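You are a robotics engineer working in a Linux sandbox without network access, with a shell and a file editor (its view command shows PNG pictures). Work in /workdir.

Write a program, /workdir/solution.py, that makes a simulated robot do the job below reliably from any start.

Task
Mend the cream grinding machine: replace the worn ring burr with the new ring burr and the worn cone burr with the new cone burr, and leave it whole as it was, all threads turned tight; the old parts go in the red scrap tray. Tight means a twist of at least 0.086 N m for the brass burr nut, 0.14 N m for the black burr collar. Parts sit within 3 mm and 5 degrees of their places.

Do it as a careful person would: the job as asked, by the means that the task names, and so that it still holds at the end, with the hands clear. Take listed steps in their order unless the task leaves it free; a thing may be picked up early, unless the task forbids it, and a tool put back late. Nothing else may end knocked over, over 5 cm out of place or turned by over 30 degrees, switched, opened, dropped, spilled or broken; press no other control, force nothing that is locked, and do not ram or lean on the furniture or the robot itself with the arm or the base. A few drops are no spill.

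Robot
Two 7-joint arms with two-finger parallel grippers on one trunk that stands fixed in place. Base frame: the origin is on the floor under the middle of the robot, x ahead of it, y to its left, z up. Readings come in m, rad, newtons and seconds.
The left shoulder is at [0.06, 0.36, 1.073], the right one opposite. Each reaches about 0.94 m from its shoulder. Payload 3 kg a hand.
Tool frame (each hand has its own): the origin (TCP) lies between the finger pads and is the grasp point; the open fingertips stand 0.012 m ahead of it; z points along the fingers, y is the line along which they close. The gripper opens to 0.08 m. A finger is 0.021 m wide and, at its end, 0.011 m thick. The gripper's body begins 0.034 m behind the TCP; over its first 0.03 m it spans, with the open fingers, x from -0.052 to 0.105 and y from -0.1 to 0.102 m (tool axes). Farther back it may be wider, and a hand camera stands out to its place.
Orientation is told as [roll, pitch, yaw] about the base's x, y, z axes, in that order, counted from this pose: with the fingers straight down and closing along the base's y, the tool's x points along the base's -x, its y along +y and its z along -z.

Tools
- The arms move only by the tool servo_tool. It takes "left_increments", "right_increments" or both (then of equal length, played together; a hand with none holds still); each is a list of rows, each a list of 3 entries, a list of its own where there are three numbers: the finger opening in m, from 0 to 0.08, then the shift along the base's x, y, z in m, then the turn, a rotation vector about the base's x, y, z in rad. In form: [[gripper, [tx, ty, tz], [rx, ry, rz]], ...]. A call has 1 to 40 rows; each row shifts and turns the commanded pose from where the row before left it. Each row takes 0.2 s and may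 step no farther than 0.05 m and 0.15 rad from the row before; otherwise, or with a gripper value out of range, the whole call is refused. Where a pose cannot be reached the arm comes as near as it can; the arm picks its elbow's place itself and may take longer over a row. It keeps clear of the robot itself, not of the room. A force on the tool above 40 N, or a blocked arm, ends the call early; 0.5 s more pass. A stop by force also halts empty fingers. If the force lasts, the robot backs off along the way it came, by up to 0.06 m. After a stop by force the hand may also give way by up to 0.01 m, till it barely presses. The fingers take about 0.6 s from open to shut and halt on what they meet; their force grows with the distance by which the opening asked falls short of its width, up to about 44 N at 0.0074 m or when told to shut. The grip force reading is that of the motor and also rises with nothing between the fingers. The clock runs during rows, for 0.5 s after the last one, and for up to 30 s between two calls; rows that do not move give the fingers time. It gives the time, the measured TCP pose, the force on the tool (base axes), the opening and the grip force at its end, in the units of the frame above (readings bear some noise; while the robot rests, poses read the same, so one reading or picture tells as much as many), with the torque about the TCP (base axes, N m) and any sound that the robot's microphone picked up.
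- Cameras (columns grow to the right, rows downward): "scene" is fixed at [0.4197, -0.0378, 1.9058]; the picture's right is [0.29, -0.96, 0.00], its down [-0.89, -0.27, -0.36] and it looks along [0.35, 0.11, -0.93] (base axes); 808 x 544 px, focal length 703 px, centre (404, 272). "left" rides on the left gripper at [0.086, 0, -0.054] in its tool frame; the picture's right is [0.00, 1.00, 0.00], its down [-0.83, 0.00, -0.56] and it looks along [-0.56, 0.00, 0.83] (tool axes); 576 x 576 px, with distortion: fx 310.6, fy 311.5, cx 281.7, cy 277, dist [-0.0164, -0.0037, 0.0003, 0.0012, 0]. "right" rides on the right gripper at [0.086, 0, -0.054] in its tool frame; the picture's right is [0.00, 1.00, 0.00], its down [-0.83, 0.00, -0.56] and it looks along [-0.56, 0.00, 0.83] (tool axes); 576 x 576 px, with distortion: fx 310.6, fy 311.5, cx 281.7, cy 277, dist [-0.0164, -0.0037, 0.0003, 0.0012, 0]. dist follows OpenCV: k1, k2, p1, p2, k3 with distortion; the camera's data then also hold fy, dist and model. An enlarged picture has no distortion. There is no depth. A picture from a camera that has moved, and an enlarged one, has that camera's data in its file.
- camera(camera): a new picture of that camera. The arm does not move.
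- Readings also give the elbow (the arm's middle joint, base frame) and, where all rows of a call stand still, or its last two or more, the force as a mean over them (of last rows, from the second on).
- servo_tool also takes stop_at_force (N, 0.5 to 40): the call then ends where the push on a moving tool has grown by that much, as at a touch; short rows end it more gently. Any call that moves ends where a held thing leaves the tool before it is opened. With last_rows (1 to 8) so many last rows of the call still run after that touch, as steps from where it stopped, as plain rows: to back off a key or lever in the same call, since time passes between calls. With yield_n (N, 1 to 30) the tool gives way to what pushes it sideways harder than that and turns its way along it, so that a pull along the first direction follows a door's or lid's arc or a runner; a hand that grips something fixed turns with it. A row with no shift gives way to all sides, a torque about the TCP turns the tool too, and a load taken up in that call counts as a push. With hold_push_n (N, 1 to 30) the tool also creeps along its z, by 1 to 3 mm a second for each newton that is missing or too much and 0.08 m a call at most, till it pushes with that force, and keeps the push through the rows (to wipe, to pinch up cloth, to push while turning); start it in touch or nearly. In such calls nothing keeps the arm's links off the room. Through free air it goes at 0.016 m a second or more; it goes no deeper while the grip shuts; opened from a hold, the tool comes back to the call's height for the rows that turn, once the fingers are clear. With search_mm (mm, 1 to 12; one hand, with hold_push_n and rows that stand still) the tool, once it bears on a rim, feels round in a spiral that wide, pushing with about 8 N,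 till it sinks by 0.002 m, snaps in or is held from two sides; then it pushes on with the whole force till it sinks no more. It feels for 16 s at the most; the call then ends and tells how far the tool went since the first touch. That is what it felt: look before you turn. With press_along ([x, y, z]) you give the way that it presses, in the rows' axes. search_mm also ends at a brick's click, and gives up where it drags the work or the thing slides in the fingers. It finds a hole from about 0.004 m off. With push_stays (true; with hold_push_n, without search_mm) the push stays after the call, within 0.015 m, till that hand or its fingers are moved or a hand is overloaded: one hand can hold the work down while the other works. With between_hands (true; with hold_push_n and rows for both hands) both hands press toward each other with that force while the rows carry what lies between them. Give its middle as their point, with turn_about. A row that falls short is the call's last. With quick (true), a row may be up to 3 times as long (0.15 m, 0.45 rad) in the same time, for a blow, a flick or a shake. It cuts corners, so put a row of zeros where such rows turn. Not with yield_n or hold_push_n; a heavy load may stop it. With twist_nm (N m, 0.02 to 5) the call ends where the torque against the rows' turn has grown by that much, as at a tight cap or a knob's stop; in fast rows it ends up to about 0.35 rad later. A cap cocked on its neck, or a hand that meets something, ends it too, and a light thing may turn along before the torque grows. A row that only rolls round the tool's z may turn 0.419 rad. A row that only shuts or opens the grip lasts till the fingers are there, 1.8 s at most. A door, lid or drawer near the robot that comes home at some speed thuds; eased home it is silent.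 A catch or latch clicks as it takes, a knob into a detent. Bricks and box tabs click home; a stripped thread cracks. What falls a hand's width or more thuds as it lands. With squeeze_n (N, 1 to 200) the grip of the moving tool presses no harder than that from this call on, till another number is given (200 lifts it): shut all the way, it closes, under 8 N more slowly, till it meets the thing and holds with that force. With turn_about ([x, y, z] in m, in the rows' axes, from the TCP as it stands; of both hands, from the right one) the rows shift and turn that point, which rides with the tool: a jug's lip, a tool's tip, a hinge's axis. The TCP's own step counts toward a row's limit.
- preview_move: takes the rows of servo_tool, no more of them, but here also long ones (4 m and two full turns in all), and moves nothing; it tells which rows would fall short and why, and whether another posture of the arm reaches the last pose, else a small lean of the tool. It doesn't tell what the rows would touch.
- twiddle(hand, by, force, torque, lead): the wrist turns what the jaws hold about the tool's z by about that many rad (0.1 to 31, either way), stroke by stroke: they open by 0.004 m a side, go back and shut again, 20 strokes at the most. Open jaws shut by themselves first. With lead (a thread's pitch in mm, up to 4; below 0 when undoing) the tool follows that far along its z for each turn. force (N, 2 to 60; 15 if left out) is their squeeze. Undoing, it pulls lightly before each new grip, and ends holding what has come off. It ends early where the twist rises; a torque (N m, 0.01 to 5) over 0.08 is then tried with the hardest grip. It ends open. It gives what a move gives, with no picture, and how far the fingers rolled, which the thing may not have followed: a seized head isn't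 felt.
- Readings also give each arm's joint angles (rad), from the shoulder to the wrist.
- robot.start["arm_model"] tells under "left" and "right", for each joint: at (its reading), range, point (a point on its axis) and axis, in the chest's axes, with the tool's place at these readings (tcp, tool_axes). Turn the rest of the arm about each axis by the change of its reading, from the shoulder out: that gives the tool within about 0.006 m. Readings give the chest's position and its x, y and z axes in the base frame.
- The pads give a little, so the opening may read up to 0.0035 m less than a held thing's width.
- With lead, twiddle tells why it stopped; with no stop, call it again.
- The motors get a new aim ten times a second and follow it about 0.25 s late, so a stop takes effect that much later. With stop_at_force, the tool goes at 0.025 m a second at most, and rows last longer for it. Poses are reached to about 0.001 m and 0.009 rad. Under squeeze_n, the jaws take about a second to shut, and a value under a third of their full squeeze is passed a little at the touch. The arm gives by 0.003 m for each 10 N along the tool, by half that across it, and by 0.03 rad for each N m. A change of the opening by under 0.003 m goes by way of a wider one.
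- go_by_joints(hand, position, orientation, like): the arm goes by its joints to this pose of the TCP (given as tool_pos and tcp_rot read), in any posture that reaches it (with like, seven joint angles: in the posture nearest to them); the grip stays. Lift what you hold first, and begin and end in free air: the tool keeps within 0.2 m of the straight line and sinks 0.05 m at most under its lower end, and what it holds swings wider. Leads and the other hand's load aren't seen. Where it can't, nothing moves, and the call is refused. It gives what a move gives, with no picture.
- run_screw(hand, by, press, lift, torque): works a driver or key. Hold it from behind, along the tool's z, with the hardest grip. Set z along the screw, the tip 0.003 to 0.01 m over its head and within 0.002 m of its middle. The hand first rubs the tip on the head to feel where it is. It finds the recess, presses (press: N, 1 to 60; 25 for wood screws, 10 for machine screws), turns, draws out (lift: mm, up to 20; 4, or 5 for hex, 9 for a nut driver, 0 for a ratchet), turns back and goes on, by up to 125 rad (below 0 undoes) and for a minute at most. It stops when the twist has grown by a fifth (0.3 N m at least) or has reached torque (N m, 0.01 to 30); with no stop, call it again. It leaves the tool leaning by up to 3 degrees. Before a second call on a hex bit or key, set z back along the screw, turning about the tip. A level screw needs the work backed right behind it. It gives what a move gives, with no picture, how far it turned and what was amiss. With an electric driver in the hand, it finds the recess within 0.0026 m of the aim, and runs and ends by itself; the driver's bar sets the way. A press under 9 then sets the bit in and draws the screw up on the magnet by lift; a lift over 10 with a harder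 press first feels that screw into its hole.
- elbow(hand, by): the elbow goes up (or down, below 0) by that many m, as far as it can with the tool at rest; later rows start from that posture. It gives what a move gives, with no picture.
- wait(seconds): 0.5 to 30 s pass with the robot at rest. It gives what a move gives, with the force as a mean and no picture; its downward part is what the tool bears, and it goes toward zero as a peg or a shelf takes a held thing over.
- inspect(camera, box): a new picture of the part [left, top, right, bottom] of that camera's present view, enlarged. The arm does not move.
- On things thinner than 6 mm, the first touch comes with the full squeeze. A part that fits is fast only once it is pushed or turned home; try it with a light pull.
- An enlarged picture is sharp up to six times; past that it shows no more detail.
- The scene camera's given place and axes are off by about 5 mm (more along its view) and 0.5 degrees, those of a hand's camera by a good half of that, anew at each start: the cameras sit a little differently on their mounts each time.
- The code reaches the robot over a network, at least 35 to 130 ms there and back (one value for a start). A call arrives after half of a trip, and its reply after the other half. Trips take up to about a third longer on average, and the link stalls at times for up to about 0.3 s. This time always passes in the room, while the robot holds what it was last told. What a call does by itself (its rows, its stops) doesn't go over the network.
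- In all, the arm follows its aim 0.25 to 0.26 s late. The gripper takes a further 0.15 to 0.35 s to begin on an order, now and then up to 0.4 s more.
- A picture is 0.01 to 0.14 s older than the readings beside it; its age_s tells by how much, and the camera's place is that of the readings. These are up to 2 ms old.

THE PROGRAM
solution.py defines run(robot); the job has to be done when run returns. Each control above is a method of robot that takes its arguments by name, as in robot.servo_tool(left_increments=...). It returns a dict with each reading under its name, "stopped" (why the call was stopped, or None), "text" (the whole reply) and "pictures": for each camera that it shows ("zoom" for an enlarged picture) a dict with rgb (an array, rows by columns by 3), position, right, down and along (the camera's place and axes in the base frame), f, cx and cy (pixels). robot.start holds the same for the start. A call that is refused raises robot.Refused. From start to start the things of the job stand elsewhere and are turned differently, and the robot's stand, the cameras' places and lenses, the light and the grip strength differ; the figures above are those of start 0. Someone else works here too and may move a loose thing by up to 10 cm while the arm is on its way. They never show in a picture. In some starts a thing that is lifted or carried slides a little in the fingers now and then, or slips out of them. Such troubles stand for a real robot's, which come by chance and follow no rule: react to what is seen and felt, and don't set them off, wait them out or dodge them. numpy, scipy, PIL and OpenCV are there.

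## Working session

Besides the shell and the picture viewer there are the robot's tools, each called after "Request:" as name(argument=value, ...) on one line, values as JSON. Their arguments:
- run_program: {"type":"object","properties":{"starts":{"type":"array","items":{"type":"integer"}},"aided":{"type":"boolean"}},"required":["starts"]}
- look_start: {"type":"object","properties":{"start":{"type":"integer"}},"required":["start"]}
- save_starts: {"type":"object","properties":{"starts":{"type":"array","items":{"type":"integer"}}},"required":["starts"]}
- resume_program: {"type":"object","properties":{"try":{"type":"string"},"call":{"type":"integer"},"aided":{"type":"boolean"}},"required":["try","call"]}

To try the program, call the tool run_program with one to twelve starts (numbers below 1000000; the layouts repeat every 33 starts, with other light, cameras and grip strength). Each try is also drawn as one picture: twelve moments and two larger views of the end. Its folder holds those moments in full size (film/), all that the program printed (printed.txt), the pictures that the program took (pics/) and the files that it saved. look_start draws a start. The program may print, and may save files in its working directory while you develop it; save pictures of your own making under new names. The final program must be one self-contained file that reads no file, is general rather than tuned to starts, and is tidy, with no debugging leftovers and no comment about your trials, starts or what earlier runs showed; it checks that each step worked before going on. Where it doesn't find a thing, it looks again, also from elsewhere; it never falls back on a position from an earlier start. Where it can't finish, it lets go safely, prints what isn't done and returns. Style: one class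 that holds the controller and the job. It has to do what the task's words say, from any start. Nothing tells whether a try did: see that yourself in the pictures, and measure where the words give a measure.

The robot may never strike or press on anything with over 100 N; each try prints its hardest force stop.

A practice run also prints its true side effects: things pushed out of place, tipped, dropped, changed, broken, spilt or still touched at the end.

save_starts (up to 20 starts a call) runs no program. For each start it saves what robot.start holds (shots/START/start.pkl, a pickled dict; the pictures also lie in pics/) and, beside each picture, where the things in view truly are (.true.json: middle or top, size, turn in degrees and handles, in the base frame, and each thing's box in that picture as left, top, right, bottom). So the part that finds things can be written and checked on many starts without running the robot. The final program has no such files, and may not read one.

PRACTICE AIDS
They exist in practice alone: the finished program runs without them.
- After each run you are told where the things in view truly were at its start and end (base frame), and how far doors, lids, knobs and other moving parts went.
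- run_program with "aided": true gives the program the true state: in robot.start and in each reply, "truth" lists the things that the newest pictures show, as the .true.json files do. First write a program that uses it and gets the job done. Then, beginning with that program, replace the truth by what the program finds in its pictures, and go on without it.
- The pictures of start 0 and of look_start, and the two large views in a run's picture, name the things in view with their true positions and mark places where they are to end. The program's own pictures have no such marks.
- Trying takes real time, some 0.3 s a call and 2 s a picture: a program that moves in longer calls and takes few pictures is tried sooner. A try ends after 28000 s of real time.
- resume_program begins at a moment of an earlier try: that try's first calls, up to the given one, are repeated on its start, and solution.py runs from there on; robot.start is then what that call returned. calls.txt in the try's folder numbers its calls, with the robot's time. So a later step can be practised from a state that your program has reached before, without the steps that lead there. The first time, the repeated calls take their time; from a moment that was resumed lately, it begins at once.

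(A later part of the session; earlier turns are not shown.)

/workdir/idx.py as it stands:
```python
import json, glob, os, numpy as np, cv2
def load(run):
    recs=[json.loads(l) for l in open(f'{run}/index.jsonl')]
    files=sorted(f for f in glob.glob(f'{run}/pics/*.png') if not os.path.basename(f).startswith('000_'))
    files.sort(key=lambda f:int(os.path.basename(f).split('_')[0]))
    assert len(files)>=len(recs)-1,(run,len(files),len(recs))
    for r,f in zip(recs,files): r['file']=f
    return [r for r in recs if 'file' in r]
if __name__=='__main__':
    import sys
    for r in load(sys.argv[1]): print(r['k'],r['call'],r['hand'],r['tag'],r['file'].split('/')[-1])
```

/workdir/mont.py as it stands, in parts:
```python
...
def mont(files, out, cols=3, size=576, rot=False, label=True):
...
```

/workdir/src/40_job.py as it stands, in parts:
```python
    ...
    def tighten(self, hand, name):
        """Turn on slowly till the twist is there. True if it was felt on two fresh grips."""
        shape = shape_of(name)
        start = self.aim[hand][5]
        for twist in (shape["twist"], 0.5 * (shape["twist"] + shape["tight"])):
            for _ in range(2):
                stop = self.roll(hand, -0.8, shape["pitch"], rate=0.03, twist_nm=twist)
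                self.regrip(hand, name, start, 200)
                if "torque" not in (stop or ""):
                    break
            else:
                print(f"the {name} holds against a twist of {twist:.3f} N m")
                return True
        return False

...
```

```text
  #345 612.1 set_down>feel l n17 p[0.707, 0.0884, 0.8094] e[4.0, -1.6, 53.9] r[-0.009, 0.002, -1.176] F[-0.2, -0.3, -1.2] T0.0 w0.0454 g26.4 {'stop_at_force': 3.0} stopped in row 2 (left hand): the force on the tool changed by as much as was asked; the commanded pose now lies on the row's line, as far along as the tool got
  #346 613.6 set_down>release>set_fingers l n1 p[0.706, 0.0896, 0.8105] e[3.0, -0.4, 1.1] r[-0.003, 0.0, -1.182] F[0.14, 0.08, -0.09] T-0.02 w0.0574 g0.0  
  #347 615.2 set_down l n5 p[0.707, 0.0881, 0.8709] e[4.0, -1.9, 1.5] r[-0.003, 0.0, -1.182] F[0.02, -0.05, 0.29] T0.0 w0.0574 g0.0  
  #348 PIC 42 left loose new ring [('new ring burr', [0.738, 0.051, 0.764], 0.752, 180, -118.0), ('worn ring burr', [0.851, -0.294, 0.768], 0.756, 0, -107.0)]
MOVED new ring [0.707  0.0884 0.752 ] [0.738 0.051 0.752] {'name': 'new ring burr', 'centre': [0.738, 0.051, 0.764], 'size': [0.046, 0.046, 0.024], 'yaw': -118.0, 'tilt': 180, 'foot_top_z': [0.752, 0.776]}
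not finished: toppled new ring
  #349 618.5 _run_module_as_main>_run_code>go l n13 p[0.4834, 0.397, 1.1036] e[3.4, -3.0, 0.6] r[-0.007, 0.0, -0.006] F[-0.56, 0.65, 0.18] T0.01 w0.0574 g0.0  
  #350 619.6 _run_module_as_main>_run_code>go r n2 p[0.4814, -0.4004, 1.1031] e[1.4, -0.4, 0.1] r[0.004, -0.002, 0.003] F[-0.02, -0.23, -0.12] T-0.01 w0.0797 g0.1

start 13: the program ran to its end; ended at 781 s after 449 calls; force stops 0; side effects: none; picture: runs/013_start13/film.png
truly, at the start (base frame, m): new cone burr middle [0.631, 0.047, 0.764], turned -83.0 degrees; new ring burr middle [0.752, 0.195, 0.764], turned -18.0 degrees; bean hopper middle [0.763, -0.04, 0.923], turned -90.0 degrees; black burr collar middle [0.763, -0.04, 0.885], turned -90.0 degrees; walnut hopper lid middle [0.763, -0.04, 0.955], turned -90.0 degrees; scrap top [0.858, -0.285, 0.756], turned -90.0 degrees
truly, at the end (base frame, m): new cone burr middle [0.763, -0.04, 0.879], turned -41.0 degrees; new ring burr middle [0.763, -0.04, 0.876], turned -84.0 degrees; bean hopper middle [0.763, -0.04, 0.923], turned -87.0 degrees; black burr collar middle [0.763, -0.04, 0.885], turned 114.0 degrees; walnut hopper lid middle [0.763, -0.04, 0.955], turned -87.0 degrees; worn ring burr middle [0.85, -0.295, 0.768], turned -107.0 degrees; worn cone burr middle [0.85, -0.246, 0.768], turned -21.0 degrees; scrap top [0.858, -0.285, 0.756], turned -90.0 degrees
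, -0.2, 0.3] T-0.01 w0.0571 g24.4  
  #437 747.9 fit>home_in r n2 p[0.7633, -0.0392, 0.9541] e[0.3, -0.4, -0.1] r[0.002, 0.002, 0.424] F[0.2, 0.8, 0.0] T0.0 w0.0571 g24.1  
  #438 748.9 fit>home_in r n2 p[0.7631, -0.0383, 0.9539] e[0.5, 0.3, -0.2] r[0.002, 0.002, 0.424] F[0.0, 0.0, 0.5] T0.03 w0.0571 g24.4  
  #439 749.8 fit>home_in r n2 p[0.7627, -0.0391, 0.9545] e[0.4, -0.2, 0.3] r[-0.003, -0.004, 0.433] F[-0.1, -0.1, -0.8] T-0.01 w0.0571 g24.5  
  #440 751.8 fit>feel r n11 p[0.7626, -0.04, 0.9444] e[0.3, -1.1, 16.5] r[-0.003, -0.002, 0.433] F[0.6, -0.9, -1.1] T0.0 w0.0571 g24.1 {'stop_at_force': 5.0} stopped in row 7 (right hand): the force on the tool changed by as much as was asked; the commanded pose now lies on the row's line, as far along as the tool got
hopper: stopped 9.4 mm short
  #441 769.6 fit>feel_round r n2 p[0.7632, -0.0404, 0.9339] e[0.9, -1.5, -10.5] r[-0.002, -0.002, 0.501] F[-0.02, -1.01, 6.58] T0.04 w0.0571 g24.3 {'hold_push_n': 8, 'search_mm': 3} the right tool went since the first touch: [0.0003, -0.0005, -0.0006]
  #442 771.0 fit>feel r n3 p[0.7633, -0.0404, 0.934] e[0.1, 0.0, 6.0] r[-0.002, -0.004, 0.501] F[-4.4, -1.3, -0.2] T-0.04 w0.0571 g23.7 {'stop_at_force': 5.0} stopped in row 3 (right hand): the force on the tool changed by as much as was asked; the commanded pose now lies on the row's line, as far along as the tool got
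hopper: stopped -1.0 mm short
  #443 772.6 fit>release>set_fingers r n1 p[0.7633, -0.0405, 0.9341] e[0.1, -0.1, 0.1] r[-0.002, -0.004, 0.501] F[-0.28, 0.09, -0.15] T-0.02 w0.0694 g0.1  
  #444 774.1 fit r n5 p[0.7655, -0.041, 0.9879] e[2.3, -0.6, -1.1] r[-0.002, -0.004, 0.501] F[-0.9, 0.3, 0.5] T0.0 w0.0694 g0.1  
  #445 775.3 find>look_at_machine>set_fingers r n1 p[0.7655, -0.0411, 0.9879] e[2.3, -0.7, -1.1] r[-0.002, -0.004, 0.501] F[0.02, -0.22, 0.08] T-0.02 w0.0802 g0.1  
  #446 776.5 find>look_at_machine>go r n3 p[0.7652, -0.0401, 1.0013] e[2.2, -0.1, -0.7] r[-0.002, -0.002, 0.428] F[-0.23, -0.01, 0.35] T0.03 w0.0802 g0.1  
  #447 PIC 55 right machine hopper [('bean hopper', [0.763, -0.04, 0.923], 0.892, 0, -87.0), ('walnut hopper lid', [0.763, -0.04, 0.955], 0.948, 0, -87.0)]
done
  #448 777.6 _run_module_as_main>_run_code>go l n2 p[0.4798, 0.4002, 1.1019] e[-0.3, 0.3, -1.0] r[-0.003, 0.0, -0.004] F[-0.24, 0.23, 0.21] T-0.02 w0.0575 g0.1  
  #449 780.8 _run_module_as_main>_run_code>go r n13 p[0.4834, -0.3998, 1.1009] e[3.3, 0.3, -2.0] r[-0.003, 0.0, -0.001] F[-0.13, -0.59, -0.07] T-0.01 w0.0802 g0.1

start 22: the program ran to its end; ended at 770 s after 447 calls; force stops 0; side effects: none; picture: runs/013_start22/film.png
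truly, at the start (base frame, m): new cone burr middle [0.848, 0.205, 0.764], turned 116.0 degrees; new ring burr middle [0.693, 0.266, 0.764], turned -13.0 degrees; bean hopper middle [0.713, 0.01, 0.923], turned -90.0 degrees; black burr collar middle [0.713, 0.01, 0.885], turned -90.0 degrees; walnut hopper lid middle [0.713, 0.01, 0.955], turned -90.0 degrees; scrap top [0.808, -0.235, 0.756], turned -90.0 degrees; cream grinding machine middle [0.695, 0.009, 0.826], turned -90.0 degrees
truly, at the end (base frame, m): new cone burr middle [0.714, 0.009, 0.879], turned 100.0 degrees; new ring burr middle [0.714, 0.009, 0.876], turned -32.0 degrees; bean hopper middle [0.713, 0.009, 0.923], turned -51.0 degrees; black burr collar middle [0.713, 0.009, 0.885], turned -36.0 degrees; walnut hopper lid middle [0.713, 0.009, 0.955], turned -51.0 degrees; worn ring burr middle [0.808, -0.265, 0.768], turned -180.0 degrees; worn cone burr middle [0.808, -0.205, 0.768], turned -36.0 degrees; scrap top [0.808, -0.235, 0.756], turned -90.0 degrees
0.492] F[0.4, -0.4, -1.1] T-0.01 w0.0573 g25.8  
  #435 737.5 fit>home_in l n2 p[0.7135, 0.0102, 0.9541] e[-0.7, -0.1, 0.6] r[0.002, -0.002, -0.492] F[0.9, -0.3, -0.4] T0.01 w0.0573 g25.5  
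  #436 738.5 fit>home_in l n2 p[0.7143, 0.0109, 0.9535] e[-0.3, 0.6, 0.1] r[0.002, -0.002, -0.492] F[-0.5, 0.9, -0.6] T-0.01 w0.0573 g25.6  
  #437 739.5 fit>home_in l n2 p[0.7147, 0.01, 0.9535] e[0.2, -0.0, -0.1] r[0.002, -0.002, -0.492] F[-0.7, 0.8, -0.5] T0.02 w0.0573 g26.0  
  #438 741.2 fit>feel l n11 p[0.7136, 0.0093, 0.9444] e[-0.9, -0.7, 16.3] r[0.002, 0.0, -0.492] F[-1.2, -0.6, -0.5] T0.05 w0.0573 g26.1 {'stop_at_force': 5.0} stopped in row 6 (left hand): the force on the tool changed by as much as was asked; the commanded pose now lies on the row's line, as far along as the tool got
hopper: stopped 9.4 mm short
  #439 759.0 fit>feel_round l n2 p[0.7131, 0.0089, 0.9346] e[-1.4, -1.1, -9.8] r[-0.005, -0.005, -0.429] F[-0.35, -0.41, 6.37] T-0.01 w0.0573 g26.0 {'hold_push_n': 8, 'search_mm': 3} the left tool went since the first touch: [-0.0005, -0.0007, -0.0001]
  #440 760.2 fit>feel l n3 p[0.7131, 0.0091, 0.9346] e[0.0, 0.2, 6.6] r[-0.004, -0.005, -0.429] F[-0.3, -0.2, 0.9] T-0.02 w0.0573 g26.9 {'stop_at_force': 5.0} stopped in row 3 (left hand): the force on the tool changed by as much as was asked; the commanded pose now lies on the row's line, as far along as the tool got
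hopper: stopped -0.4 mm short
  #441 761.4 fit>release>set_fingers l n1 p[0.713, 0.0091, 0.9345] e[-0.1, 0.2, -0.1] r[-0.004, -0.005, -0.429] F[-0.11, -0.09, 0.34] T-0.02 w0.0695 g0.0  
  #442 763.0 fit l n5 p[0.7135, 0.0084, 0.9892] e[0.4, -0.5, -0.4] r[-0.004, -0.005, -0.429] F[0.4, -0.1, -0.1] T0.0 w0.0695 g0.1  
  #443 764.2 find>look_at_machine>set_fingers l n1 p[0.7134, 0.0085, 0.9891] e[0.3, -0.4, -0.5] r[-0.004, -0.005, -0.429] F[0.04, 0.05, 0.05] T0.04 w0.08 g0.1  
  #444 765.4 find>look_at_machine>go l n3 p[0.713, 0.0104, 1.0016] e[0.0, 0.4, -0.4] r[0.0, 0.0, -0.492] F[-0.32, 0.4, 0.34] T0.0 w0.08 g0.0  
  #445 PIC 55 left machine hopper [('bean hopper', [0.713, 0.009, 0.923], 0.892, 0, -51.0), ('walnut hopper lid', [0.713, 0.009, 0.955], 0.948, 0, -51.0)]
done
  #446 768.8 _run_module_as_main>_run_code>go l n13 p[0.4813, 0.3986, 1.1015] e[1.2, -1.5, -1.5] r[0.002, -0.002, -0.006] F[-0.33, 0.75, -0.2] T0.02 w0.08 g0.1  
  #447 769.8 _run_module_as_main>_run_code>go r n2 p[0.4809, -0.3996, 1.1019] e[0.8, 0.3, -1.1] r[0.002, -0.003, 0.007] F[-0.15, -0.12, -0.01] T0.01 w0.0797 g0.0
```

```bash
cd /workdir; for r in runs/013*; do echo "== $r"; grep -v "^  #" $r/printed.txt | cut -c1-200 | tr '\n' ';' | sed 's/ mm short//g; s/stopped //g; s/holds against a twist of//g'; echo; done
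```

```text
== runs/013_start0
the new cone slipped out of the left hand;FOUND {'name': 'new cone burr', 'centre': [0.653, 0.193, 0.764], 'size': [0.032, 0.032, 0.024], 'yaw': -124.0, 'tilt': 0, 'foot_top_z': [0.752, 0.776]};MOVED new cone [0.653 0.193 0.752] [0.708 0.228 0.752] {'name': 'new cone burr', 'centre': [0.708, 0.228, 0.764], 'size': [0.032, 0.032, 0.024], 'yaw': -121.0, 'tilt': 0, 'foot_top_z': [0.752, 0.776]};new cone: 3.5;new cone: 0.0;nut: 1.5;the nut  0.130 N m;PROBE nut 0.099 gave 0.4;the nut  0.130 N m;PROBE nut 0.125 held 0.014;the nut  0.130 N m;new ring: 6.3;new ring: 5.8;new ring: 5.7;new ring: 4.4;new ring: 9.3;new ring: -0.1;collar: -1.3;the collar  0.200 N m;PROBE collar 0.161 held 0.015;the collar  0.200 N m;PROBE collar 0.203 held 0.017;the collar  0.200 N m;hopper: 9.3;hopper: -1.4;done;
== runs/013_start1
not finished: toppled new cone;
== runs/013_start12
new cone: 21.7;new cone: 0.3;nut: -0.2;the nut  0.130 N m;PROBE nut 0.099 held 0.015;the nut  0.130 N m;PROBE nut 0.125 held 0.024;the nut  0.130 N m;not finished: toppled new ring;
== runs/013_start13
new cone: 0.5;nut: 2.5;nut: 0.8;the nut  0.130 N m;PROBE nut 0.099 held 0.01;the nut  0.130 N m;PROBE nut 0.125 held 0.019;the nut  0.130 N m;new ring: 9.5;new ring: 0.6;collar: 4.5;collar: 1.6;the collar  0.200 N m;PROBE collar 0.161 held 0.017;the collar  0.200 N m;PROBE collar 0.203 held 0.026;the collar  0.200 N m;hopper: 9.4;hopper: -1.0;done;
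== runs/013_start15
new cone: -0.1;nut: -0.3;the nut  0.130 N m;PROBE nut 0.099 held 0.024;the nut  0.130 N m;PROBE nut 0.125 held 0.014;the nut  0.130 N m;new ring: 2.5;new ring: 0.0;collar: -0.9;the collar  0.200 N m;PROBE collar 0.161 held 0.011;the collar  0.200 N m;PROBE collar 0.203 held 0.029;the collar  0.200 N m;hopper: 10.3;hopper: -1.6;done;
== runs/013_start17
new cone: 31.1;new cone: 0.1;nut: -0.5;the nut  0.130 N m;PROBE nut 0.099 held 0.027;the nut  0.130 N m;PROBE nut 0.125 held 0.017;the nut  0.130 N m;new ring: 2.8;new ring: 0.6;collar: -0.7;the collar  0.200 N m;PROBE collar 0.161 held 0.017;the collar  0.200 N m;PROBE collar 0.203 held 0.022;the collar  0.200 N m;hopper: 11.4;hopper: 0.1;done;
== runs/013_start2
new cone: -0.1;nut: 0.3;the nut  0.130 N m;PROBE nut 0.099 held 0.014;the nut  0.130 N m;PROBE nut 0.125 held 0.017;the nut  0.130 N m;new ring: 7.2;new ring: -0.2;collar: -0.8;the collar  0.200 N m;PROBE collar 0.161 held 0.017;the collar  0.200 N m;PROBE collar 0.203 held 0.029;the collar  0.200 N m;hopper: 9.9;hopper: -1.0;done;
== runs/013_start22
new cone: 32.3;new cone: 0.7;nut: 0.2;the nut  0.130 N m;PROBE nut 0.099 held 0.025;the nut  0.130 N m;PROBE nut 0.125 held 0.013;the nut  0.130 N m;new ring: 8.1;new ring: 0.0;collar: 2.5;collar: -1.3;the collar  0.200 N m;PROBE collar 0.161 held 0.021;the collar  0.200 N m;PROBE collar 0.203 held 0.012;the collar  0.200 N m;hopper: 9.4;hopper: -0.4;done;
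== runs/013_start27
new cone: 21.5;new cone: 0.0;nut: -0.3;the nut  0.130 N m;PROBE nut 0.099 held 0.021;the nut  0.130 N m;PROBE nut 0.125 held 0.015;the nut  0.130 N m;new ring: 0.8;collar: -1.4;the collar  0.200 N m;PROBE collar 0.161 held 0.017;the collar  0.200 N m;PROBE collar 0.203 held 0.02;the collar  0.200 N m;hopper: 10.7;hopper: -0.2;done;
== runs/013_start32
the hopper slipped out of the right hand;FOUND {'name': 'bean hopper', 'centre': [0.694, -0.199, 0.783], 'size': [0.058, 0.058, 0.062], 'yaw': -75.0, 'tilt': 0, 'foot_top_z': [0.752, 0.814]};new cone: 0.1;nut: 0.8;the nut  0.130 N m;PROBE nut 0.099 held 0.015;the nut  0.130 N m;PROBE nut 0.125 held 0.021;the nut  0.130 N m;MOVED new ring [0.707  0.0884 0.752 ] [0.738 0.051 0.752] {'name': 'new ring burr', 'centre': [0.738, 0.051, 0.764], 'size': [0.046, 0.046, 0.024], 'yaw': -118.0, 'tilt': 180, 'foot_top_z': [0.752, 0.;not finished: toppled new ring;
== runs/013_start5
new cone: 0.9;nut: 1.5;the nut  0.130 N m;PROBE nut 0.099 held 0.014;the nut  0.130 N m;PROBE nut 0.125 gave 0.4;the nut  0.130 N m;new ring: 1.3;collar: -0.6;the collar  0.200 N m;PROBE collar 0.161 held 0.011;the collar  0.200 N m;PROBE collar 0.203 held 0.015;the collar  0.200 N m;hopper: -0.5;done;
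== runs/013_start6
not finished: there is no room to set the new cone down;
```

```bash
cd /workdir; for r in runs/013*; do echo -n "$r: "; grep "probe nut" $r/printed.txt | sed -E "s/.*brass burr nut', \[[^]]*\], [0-9.]*, [0-9]*, ([-0-9.]*)\).*/\1/" | tr '\n' ' ' | cut -c1-80; echo -n "   collar: ";  grep "probe collar" $r/printed.txt | sed -E "s/.*black burr collar', \[[^]]*\], [0-9.]*, [0-9]*, ([-0-9.]*)\).*/\1/" | tr '\n' ' ' | cut -c1-80; grep "tighten>regrip>grip" $r/printed.txt | head -1 | grep -o " g[0-9.]*"; done; awk '/nut: stopped/,/PROBE nut 0.125/' runs/013_start0/printed.txt | grep -v "regrip>r" | sed 's/ e\[[^]]*\]//; s/fit>//; s/; the commanded.*//' | tail -24 | cut -c1-230
```

```text
runs/013_start0: -34.0 -12.0 -34.0 -34.0 -36.0 
   collar: 115.0 115.0 113.0 114.0 113.0 
 g44.4
runs/013_start1:    collar: runs/013_start12: 43.0 44.0 42.0 44.0 42.0 
   collar:  g33.2
runs/013_start13: -176.0 -176.0 -177.0 -177.0 -179.0 
   collar: 117.0 118.0 116.0 117.0 114.0 
 g40.5
runs/013_start15: 45.0 46.0 42.0 43.0 40.0 
   collar: 116.0 117.0 115.0 116.0 114.0 
 g20.8
runs/013_start17: 45.0 46.0 41.0 41.0 40.0 
   collar: 117.0 117.0 115.0 116.0 114.0 
 g29.3
runs/013_start2: -171.0 -171.0 -170.0 -170.0 -170.0 
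   collar: 117.0 118.0 115.0 116.0 114.0 
 g31.8
runs/013_start22: -171.0 -170.0 -173.0 -172.0 -173.0 
   collar: -34.0 -33.0 -36.0 -35.0 -36.0 
 g25.6
runs/013_start27: 139.0 140.0 138.0 139.0 136.0 
   collar: 117.0 118.0 115.0 116.0 114.0 
 g24.5
runs/013_start32: -176.0 -175.0 -177.0 -176.0 -177.0 
   collar:  g38.9
runs/013_start5: 174.0 177.0 175.0 -162.0 176.0 
   collar: 80.0 80.0 78.0 78.0 77.0 
 g23.8
runs/013_start6:    collar:   #310 562.1 screw_down>regrip>grip>set_fingers l n1 p[0.763, 0.0587, 0.9065] r[0.0, 0.002, 1.506] F[0.12, -0.22, 0.03] T-0.01 w0.02 g24.7 {'squeeze_n': 30} 
  #311 566.5 screw_down>roll l n19 p[0.7638, 0.0592, 0.9057] r[-0.004, 0.004, 2.432] F[4.9, 0.5, -0.4] T0.01 w0.02 g24.8 {'twist_nm': 0.065} 
  #314 573.5 screw_down>regrip>grip>set_fingers l n1 p[0.7627, 0.0588, 0.906] r[-0.004, 0.004, 1.508] F[-0.06, -0.14, 0.11] T0.0 w0.0199 g24.4 {'squeeze_n': 30} 
  #315 577.3 screw_down>roll l n19 p[0.7632, 0.0599, 0.9052] r[-0.002, 0.0, -2.798] F[-0.5, 1.8, -0.4] T0.02 w0.0199 g24.5 {'twist_nm': 0.065} stopped in row 16 (left hand): the torque grew by the amount asked
  #318 583.0 screw_down>regrip>grip>set_fingers l n1 p[0.763, 0.0604, 0.9046] r[0.0, 0.002, 1.501] F[-2.53, 0.34, 0.13] T0.01 w0.0197 g44.4 {'squeeze_n': 200} 
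  #319 586.1 screw_down>tighten>roll l n28 p[0.7632, 0.0604, 0.9046] r[0.0, 0.0, 1.334] F[-0.7, -1.0, 0.6] T-0.09 w0.0197 g44.1 {'twist_nm': 0.13} stopped in row 7 (left hand): the torque grew by the amount asked
  #322 590.0 screw_down>tighten>regrip>grip>set_fingers l n1 p[0.763, 0.0602, 0.9045] r[0.0, 0.002, 1.496] F[-0.05, 0.11, -0.01] T0.03 w0.0196 g44.4 {'squeeze_n': 200} 
  #323 591.0 screw_down>tighten>roll l n28 p[0.763, 0.0602, 0.9045] r[0.0, 0.002, 1.473] F[1.6, -0.7, 0.4] T-0.09 w0.0196 g44.3 {'twist_nm': 0.13} stopped in row 3 (left hand): the torque grew by the amount asked
  #326 594.7 screw_down>tighten>regrip>grip>set_fingers l n1 p[0.763, 0.0603, 0.9045] r[0.0, 0.002, 1.497] F[0.05, -0.03, 0.19] T-0.02 w0.0194 g44.3 {'squeeze_n': 200} 
the nut holds against a twist of 0.130 N m
  #329 598.2 probe>regrip>grip>set_fingers l n1 p[0.7631, 0.0599, 0.9044] r[0.0, 0.0, 1.002] F[0.99, -0.51, 0.11] T0.0 w0.0199 g44.2 {'squeeze_n': 200} 
  #330 PIC 39 left probe nut [('brass burr nut', [0.763, 0.06, 0.899], 0.891, 0, -34.0), ('walnut hopper lid', [0.679, 0.346, 0.815], 0.808, 0, -70.0)]
  #331 602.2 probe>roll l n15 p[0.763, 0.06, 0.9045] r[-0.002, 0.0, 1.398] F[1.3, -2.2, 0.0] T-0.01 w0.0199 g43.9 {'twist_nm': 0.09889999999999999} 
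PROBE nut 0.099 gave 0.4
  #334 605.9 probe>regrip>grip>set_fingers l n1 p[0.7635, 0.0606, 0.9044] r[-0.002, -0.002, 0.997] F[2.02, -0.7, 0.07] T-0.02 w0.0196 g44.1 {'squeeze_n': 200} 
  #335 PIC 40 left probe nut [('brass burr nut', [0.763, 0.06, 0.899], 0.891, 0, -12.0), ('walnut hopper lid', [0.679, 0.346, 0.815], 0.808, 0, -70.0)]
  #336 611.8 probe>tighten>roll l n28 p[0.7638, 0.0603, 0.9043] r[0.0, 0.002, 0.621] F[0.0, 1.5, 0.7] T-0.11 w0.0196 g43.9 {'twist_nm': 0.13} stopped in row 14 (left hand): the torque grew by the amount asked
  #339 615.1 probe>tighten>regrip>grip>set_fingers l n1 p[0.7637, 0.0608, 0.9045] r[0.0, 0.002, 0.998] F[-0.41, 0.43, 0.42] T0.0 w0.0201 g44.6 {'squeeze_n': 200} 
  #340 616.1 probe>tighten>roll l n28 p[0.7637, 0.0608, 0.9045] r[0.002, 0.002, 0.969] F[-1.7, 1.4, 0.3] T-0.06 w0.0201 g44.4 {'twist_nm': 0.13} stopped in row 3 (left hand): the torque grew by the amount asked
  #343 619.8 probe>tighten>regrip>grip>set_fingers l n1 p[0.7636, 0.0607, 0.9044] r[0.0, 0.002, 0.996] F[-0.25, -0.22, -0.16] T0.0 w0.0199 g44.3 {'squeeze_n': 200} 
the nut holds against a twist of 0.130 N m
  #344 PIC 41 left probe nut [('brass burr nut', [0.763, 0.06, 0.899], 0.891, 0, -34.0), ('walnut hopper lid', [0.679, 0.346, 0.815], 0.808, 0, -70.0)]
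  #345 620.8 probe>roll l n15 p[0.7636, 0.0608, 0.9044] r[0.0, 0.004, 1.011] F[2.4, -0.6, -0.3] T0.07 w0.0199 g44.1 {'twist_nm': 0.12469999999999999} stopped in row 2 (left hand): the torque grew by the amount asked
PROBE nut 0.125 held 0.014
```

```bash
cd /workdir; grep -B7 -A1 "slipped" runs/013_start0/printed.txt runs/013_start32/printed.txt -h | sed 's/ e\[[^]]*\]//; s/; the commanded.*//' | cut -c1-250;  grep -B3 -A3 "^MOVED" runs/013_start0/printed.txt | sed 's/ e\[[^]]*\]//; s/; the commanded.*//' | cut -c1-200; grep -h "40 N\|above\|overload\|heard" runs/013*/printed.txt | cut -c1-400
```

```text
  #221 PIC 28 left loose new cone [('new cone burr', [0.655, 0.193, 0.764], 0.752, 0, -126.0)]
  #222 406.0 pick>home_in l n5 p[0.6555, 0.1922, 0.7992] r[0.0, -0.002, -0.815] F[-0.04, -0.18, -0.42] T0.01 w0.0402 g0.1  
  #223 407.4 pick>feel l n4 p[0.6535, 0.1916, 0.7795] r[0.0, 0.0, -0.815] F[0.2, -1.0, 0.0] T-0.01 w0.0402 g0.1 {'stop_at_force': 4.0} 
  #224 408.5 pick>home_in l n3 p[0.6543, 0.1914, 0.7767] r[0.0, -0.001, -0.815] F[0.05, 0.2, -0.22] T0.02 w0.0402 g0.1  
  #225 409.5 pick>home_in l n2 p[0.6548, 0.1926, 0.778] r[0.0, -0.002, -0.806] F[0.7, 0.2, 0.2] T0.02 w0.0402 g0.0  
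  #226 411.4 pick>grip>set_fingers l n1 p[0.6549, 0.1928, 0.7781] r[0.0, -0.002, -0.806] F[0.08, -0.03, 0.28] T0.01 w0.0196 g26.5 {'squeeze_n': 30} 
  #227 413.7 pick l n4 p[0.654, 0.1933, 0.8091] r[0.002, -0.002, -0.806] F[0.1, -0.9, -0.3] T-0.02 w0.0 g2.2  stopped in row 4 (left hand): the held thing left the tool
the new cone slipped out of the left hand
  #228 415.0 find>set_fingers l n1 p[0.654, 0.1933, 0.8092] r[0.002, -0.002, -0.806] F[-0.05, -0.09, -0.13] T0.02 w0.0798 g0.1  
--
  #39 54.0 lift_off>home_in r n2 p[0.7635, -0.0408, 0.9353] r[-0.002, 0.0, 0.426] F[0.1, 0.8, 0.3] T0.03 w0.0801 g0.1  
  #40 55.0 lift_off>home_in r n2 p[0.7625, -0.0405, 0.9343] r[-0.002, 0.0, 0.426] F[0.4, -0.2, 0.8] T-0.01 w0.0801 g0.0  
  #41 56.2 lift_off>home_in r n2 p[0.7633, -0.0394, 0.9354] r[-0.002, 0.0, 0.426] F[0.5, -0.8, 0.0] T-0.03 w0.0801 g0.1  
  #42 57.1 lift_off>home_in r n2 p[0.7625, -0.0395, 0.9352] r[-0.002, 0.0, 0.426] F[0.3, 0.5, 0.1] T0.01 w0.0801 g0.1  
  #43 59.0 lift_off>grip>set_fingers r n1 p[0.7623, -0.0401, 0.9351] r[0.005, -0.002, 0.423] F[-0.22, -0.5, 0.08] T0.02 w0.0574 g26.7 {'squeeze_n': 30} 
  #44 60.8 lift_off>feel r n6 p[0.763, -0.0403, 0.9644] r[0.007, -0.003, 0.424] F[-0.3, 0.0, -0.7] T0.0 w0.0574 g27.3 {'stop_at_force': 12.0} 
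  #45 65.3 set_down>go r n14 p[0.6956, -0.2028, 0.8341] r[0.002, 0.004, 0.77] F[-13.08, -3.61, 35.63] T0.0 w0.0447 g0.1  stopped in row 14 (right hand): the force on the tool passed its limit at 40 N (the readings are from after the stop)
the hopper slipped out of the right hand
  #46 66.5 find>set_fingers r n1 p[0.6955, -0.2026, 0.8336] r[0.002, 0.003, 0.768] F[-0.01, -0.01, 0.87] T-0.06 w0.0799 g0.1  
  #241 431.5 pick>release>set_fingers l n1 p[0.6529, 0.193, 0.7777] r[-0.003, 0.0, -0.81] F[0.04, 0.19, 0.06] T-0.01 w0.0118 g0.0  
  #242 432.8 pick l n4 p[0.6533, 0.1921, 0.8378] r[-0.003, 0.0, -0.81] F[0.3, -0.5, -0.6] T0.02 w0.0118 g0.0  
  #243 PIC 31 left loose new cone [('new cone burr', [0.708, 0.228, 0.764], 0.752, 0, -121.0), ('worn cone burr', [0.859, -0.155, 0.768], 0.756, 0, 12.0)]
MOVED new cone [0.653 0.193 0.752] [0.708 0.228 0.752] {'name': 'new cone burr', 'centre': [0.708, 0.228, 0.764], 'size': [0.032, 0.032, 0.024], 'yaw': -121.0, 'tilt': 0, 'foot_top_z': [0.752, 0.776]}
  #244 434.1 pick>set_fingers l n1 p[0.6534, 0.1921, 0.8377] r[-0.003, 0.0, -0.81] F[-0.14, -0.05, -0.11] T0.02 w0.0496 g0.1  
  #245 435.5 pick>go l n4 p[0.7069, 0.2285, 0.8377] r[-0.003, 0.002, -0.737] F[0.54, -0.02, -0.21] T0.0 w0.0496 g0.0  
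  #246 PIC 32 left loose new cone [('new cone burr', [0.708, 0.228, 0.764], 0.752, 0, -121.0), ('worn cone burr', [0.859, -0.155, 0.768], 0.756, 0, 12.0)]
  #45 65.3 set_down>go r n14 p[0.6956, -0.2028, 0.8341] e[1.6, 1.2, 9.1] r[0.002, 0.004, 0.77] F[-13.08, -3.61, 35.63] T0.0 w0.0447 g0.1  stopped in row 14 (right hand): the force on the tool passed its limit at 40 N (the readings are from after the stop); the commanded pose is now the measured one
```

```bash
cd /workdir; awk '/held new ring/{n++} n==1' runs/013_start0/printed.txt | grep -v home_in | head -18 | sed 's/ e\[[^]]*\]//; s/; the commanded.*//; s/the force on the tool changed by as much as was asked//; s/{.hold_push_n[^}]*}//' | cut -c1-260; grep -h "feel_round" runs/013*/printed.txt | sed -E 's/.*p(\[[^]]*\]).*F(\[[^]]*\]).* w([0-9.]*) .*touch: (.*)/\1 \2 \3 \4/; s/; the commanded.*//; s/stopped in row . \([a-z]* hand\)://' | cut -c1-200
```

```text
  #374 PIC 46 left held new ring [('new ring burr', [0.765, 0.059, 0.94], 0.928, 0, -46.0), ('worn ring burr', [0.841, -0.205, 0.768], 0.756, 0, -174.0)]
  #375 PIC 47 left under new ring [('new ring burr', [0.765, 0.06, 0.94], 0.928, 0, -46.0), ('worn ring burr', [0.841, -0.205, 0.768], 0.756, 0, -174.0)]
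  #378 663.6 fit>feel l n23 p[0.7625, 0.0601, 0.8938] r[0.004, -0.003, -0.403] F[1.2, -0.4, 0.5] T0.0 w0.0452 g25.1 {'stop_at_force': 5.0} stopped in row 20 (left hand): 
new ring: stopped 6.3 mm short
  #379 669.5 fit>feel_round l n2 p[0.7632, 0.0602, 0.8933] r[0.0, 0.003, -0.412] F[0.71, -0.56, 6.95] T0.04 w0.0452 g25.7  the left tool went since the first touch: [0.0008, 0.0001, -0.0003] | stopped in row 2 (left hand): it sank and bears again, or is held f
  #380 670.6 fit>feel l n6 p[0.7634, 0.0599, 0.8933] r[0.0, 0.003, -0.412] F[-0.1, 0.5, 0.6] T0.0 w0.0452 g25.0 {'stop_at_force': 5.0} stopped in row 3 (left hand): 
new ring: stopped 5.8 mm short
  #381 675.5 fit>feel_round l n2 p[0.7619, 0.06, 0.8936] r[0.002, -0.007, -0.412] F[-0.63, -0.1, 6.77] T0.01 w0.0452 g25.1  the left tool went since the first touch: [-0.0014, 0.0001, 0.0002] | stopped in row 2 (left hand): it sank and bears again, or is held 
  #382 676.7 fit>feel l n6 p[0.7622, 0.0599, 0.8932] r[0.0, -0.007, -0.412] F[-0.2, 0.2, 0.4] T-0.02 w0.0452 g25.1 {'stop_at_force': 5.0} stopped in row 3 (left hand): 
new ring: stopped 5.7 mm short
  #383 694.0 fit>feel_round l n2 p[0.7615, 0.0602, 0.8927] r[0.011, -0.021, -0.408] F[0.4, 0.3, 6.5] T-0.06 w0.0452 g25.4  the left tool went since the first touch: [-0.0009, 0.0, -0.0004]
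  #384 695.3 fit>feel l n6 p[0.7612, 0.0602, 0.8919] r[0.009, -0.023, -0.408] F[0.8, -0.1, -1.8] T0.01 w0.0452 g25.2 {'stop_at_force': 5.0} stopped in row 4 (left hand): 
new ring: stopped 4.4 mm short
  #385 698.2 fit>feel l n12 p[0.7612, 0.06, 0.9481] r[0.009, -0.023, -0.408] F[0.3, 0.3, -0.8] T0.01 w0.0452 g24.6 {'stop_at_force': 15.0} 
  #386 702.9 set_down>go l n17 p[0.8372, 0.2935, 0.8063] r[0.0, -0.005, -0.131] F[-0.03, 0.42, -1.31] T-0.02 w0.0452 g25.1  
  #387 705.6 set_down>feel l n17 p[0.8378, 0.2947, 0.7799] r[0.0, -0.007, -0.131] F[0.4, 0.6, 0.6] T-0.01 w0.0452 g25.3 {'stop_at_force': 3.0} stopped in row 11 (left hand): 
  #388 706.7 set_down>release>set_fingers l n1 p[0.8378, 0.2946, 0.78] r[-0.002, -0.002, -0.131] F[0.06, -0.11, 0.01] T-0.02 w0.0572 g0.0  
  #389 708.3 set_down l n5 p[0.838, 0.294, 0.84] r[-0.002, -0.002, -0.131] F[-0.21, -0.22, 0.37] T0.01 w0.0572 g0.0  
[0.7626, 0.0602, 0.893] [-1.93, 0.39, 6.81] 0.0195 [-0.001, 0.0003, 0.0] |  it sank and bears again, or is held from two sides
[0.7632, 0.0602, 0.8933] [0.71, -0.56, 6.95] 0.0452 [0.0008, 0.0001, -0.0003] |  it sank and bears again, or is held from two sides
[0.7619, 0.06, 0.8936] [-0.63, -0.1, 6.77] 0.0452 [-0.0014, 0.0001, 0.0002] |  it sank and bears again, or is held from two sides
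[0.7615, 0.0602, 0.8927] [0.4, 0.3, 6.5] 0.0452 [-0.0009, 0.0, -0.0004]
[0.7633, 0.0597, 0.8874] [-2.99, 1.29, 4.33] 0.0451 [-0.001, 0.0, -0.0092] |  it sank and bears again, or is held from two sides
[0.7619, 0.0594, 0.9336] [-0.75, 0.11, 6.77] 0.0573 [-0.0011, -0.0008, -0.001]
[0.7129, 0.0599, 0.8933] [-1.9, 1.1, 3.88] 0.0195 [-0.0012, 0.0001, -0.0213] |  it sank and bears again, or is held from two sides
[0.7626, -0.0404, 0.9126] [-1.71, 1.95, 6.91] 0.0201 [-0.0001, 0.0, -0.0001] |  it sank and bears again, or is held from two sides
[0.7622, -0.0403, 0.8881] [-1.54, -1.11, 4.09] 0.0449 [-0.0008, -0.0007, -0.0088] |  it sank and bears again, or is held from two sides
[0.7625, -0.0409, 0.8956] [-1.85, -1.38, 7.07] 0.0593 [-0.0016, -0.0014, -0.0021] |  it sank and bears again, or is held from two sides
[0.7632, -0.0404, 0.9339] [-0.02, -1.01, 6.58] 0.0571 [0.0003, -0.0005, -0.0006]
[0.7131, 0.01, 0.8875] [1.11, 0.15, 6.68] 0.0454 [0.0009, 0.0001, 0.0] |  it sank and bears again, or is held from two sides
[0.7133, 0.0105, 0.9334] [0.57, -1.82, 6.52] 0.0573 [-0.0007, 0.0, -0.0017]
[0.7122, 0.0103, 0.8931] [-1.28, 1.17, 2.64] 0.0195 [-0.0017, 0.0015, -0.0309] |  it sank and bears again, or is held from two sides
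[0.7128, 0.0102, 0.8881] [0.54, -0.08, 6.43] 0.0448 [0.0002, 0.0003, 0.0002] |  it sank and bears again, or is held from two sides
[0.7134, 0.0099, 0.9351] [-3.06, 0.36, 4.95] 0.0572 [-0.001, 0.0, -0.0109] |  it sank and bears again, or is held from two sides
[0.7632, 0.0598, 0.8872] [0.2, -0.98, 5.92] 0.0455 [0.0002, -0.0002, -0.0003]
[0.7633, 0.0599, 0.9339] [0.37, -0.92, 6.73] 0.0572 [0.0012, -0.0005, -0.0006]
[0.7128, 0.0104, 0.8937] [-1.48, 0.39, 2.2] 0.0197 [-0.0012, 0.0007, -0.021] |  it sank and bears again, or is held from two sides
[0.7125, 0.0094, 0.8875] [-1.38, 0.81, 4.28] 0.0455 [-0.0006, 0.0001, -0.0082] |  it sank and bears again, or is held from two sides
[0.7134, 0.0096, 0.8927] [-1.34, 0.28, 6.94] 0.0593 [-0.001, 0.0005, -0.0036] |  it sank and bears again, or is held from two sides
[0.7131, 0.0089, 0.9346] [-0.35, -0.41, 6.37] 0.0573 [-0.0005, -0.0007, -0.0001]
[0.7137, 0.0101, 0.893] [-0.2, -1.42, 3.3] 0.0195 [0.0011, -0.0007, -0.0214] |  it sank and bears again, or is held from two sides
[0.7137, 0.009, 0.9348] [2.0, -0.3, 4.44] 0.0575 [0.0015, -0.0006, -0.0111] |  it sank and bears again, or is held from two sides
```

```bash
cd /workdir; python3 - <<'E'
import idx, mont
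r=idx.load('runs/012_start8')
mont.mont([r[k]['file'] for k in (36,37,39,18,32,33,35,19,40,41,43,16,44,45,47,3)],'v/a.png',4,400,True)
E
```

```text
(no output)
```

View /workdir/v/a.png

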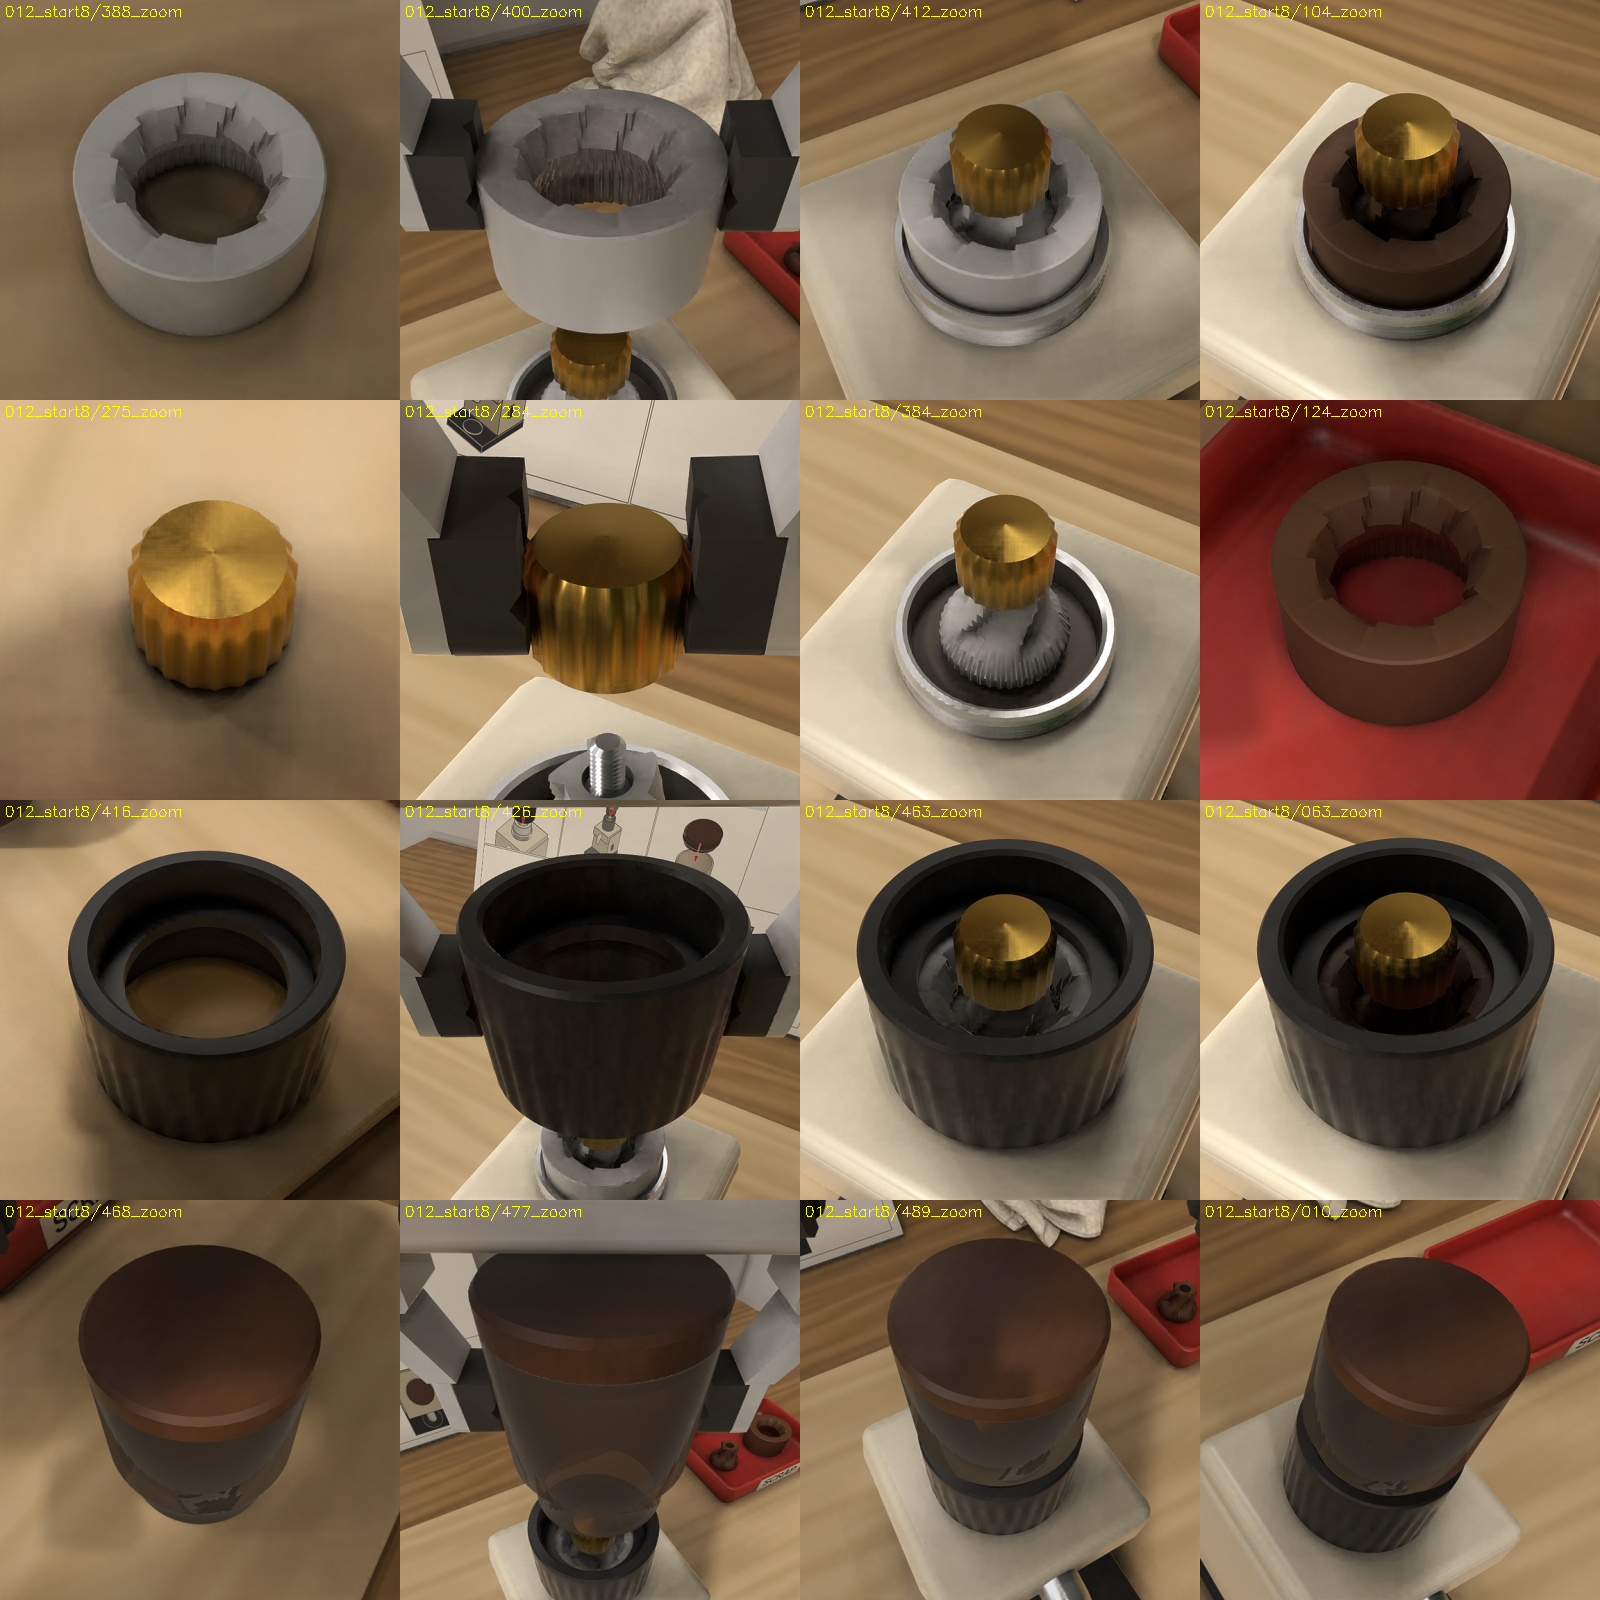

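```bash
cd /workdir; python3 - <<'E'
import idx, mont
f=[]
for s in (1,12,17):
    r=idx.load(f'runs/013_start{s}')
    f+=[x['file'] for x in r if x['tag']=='survey']
    f+=[[x['file'] for x in r if x['tag'].startswith('loose new')][-1]]
mont.mont(f,'v/a.png',3,500,True)
E
```

```text
(no output)
```

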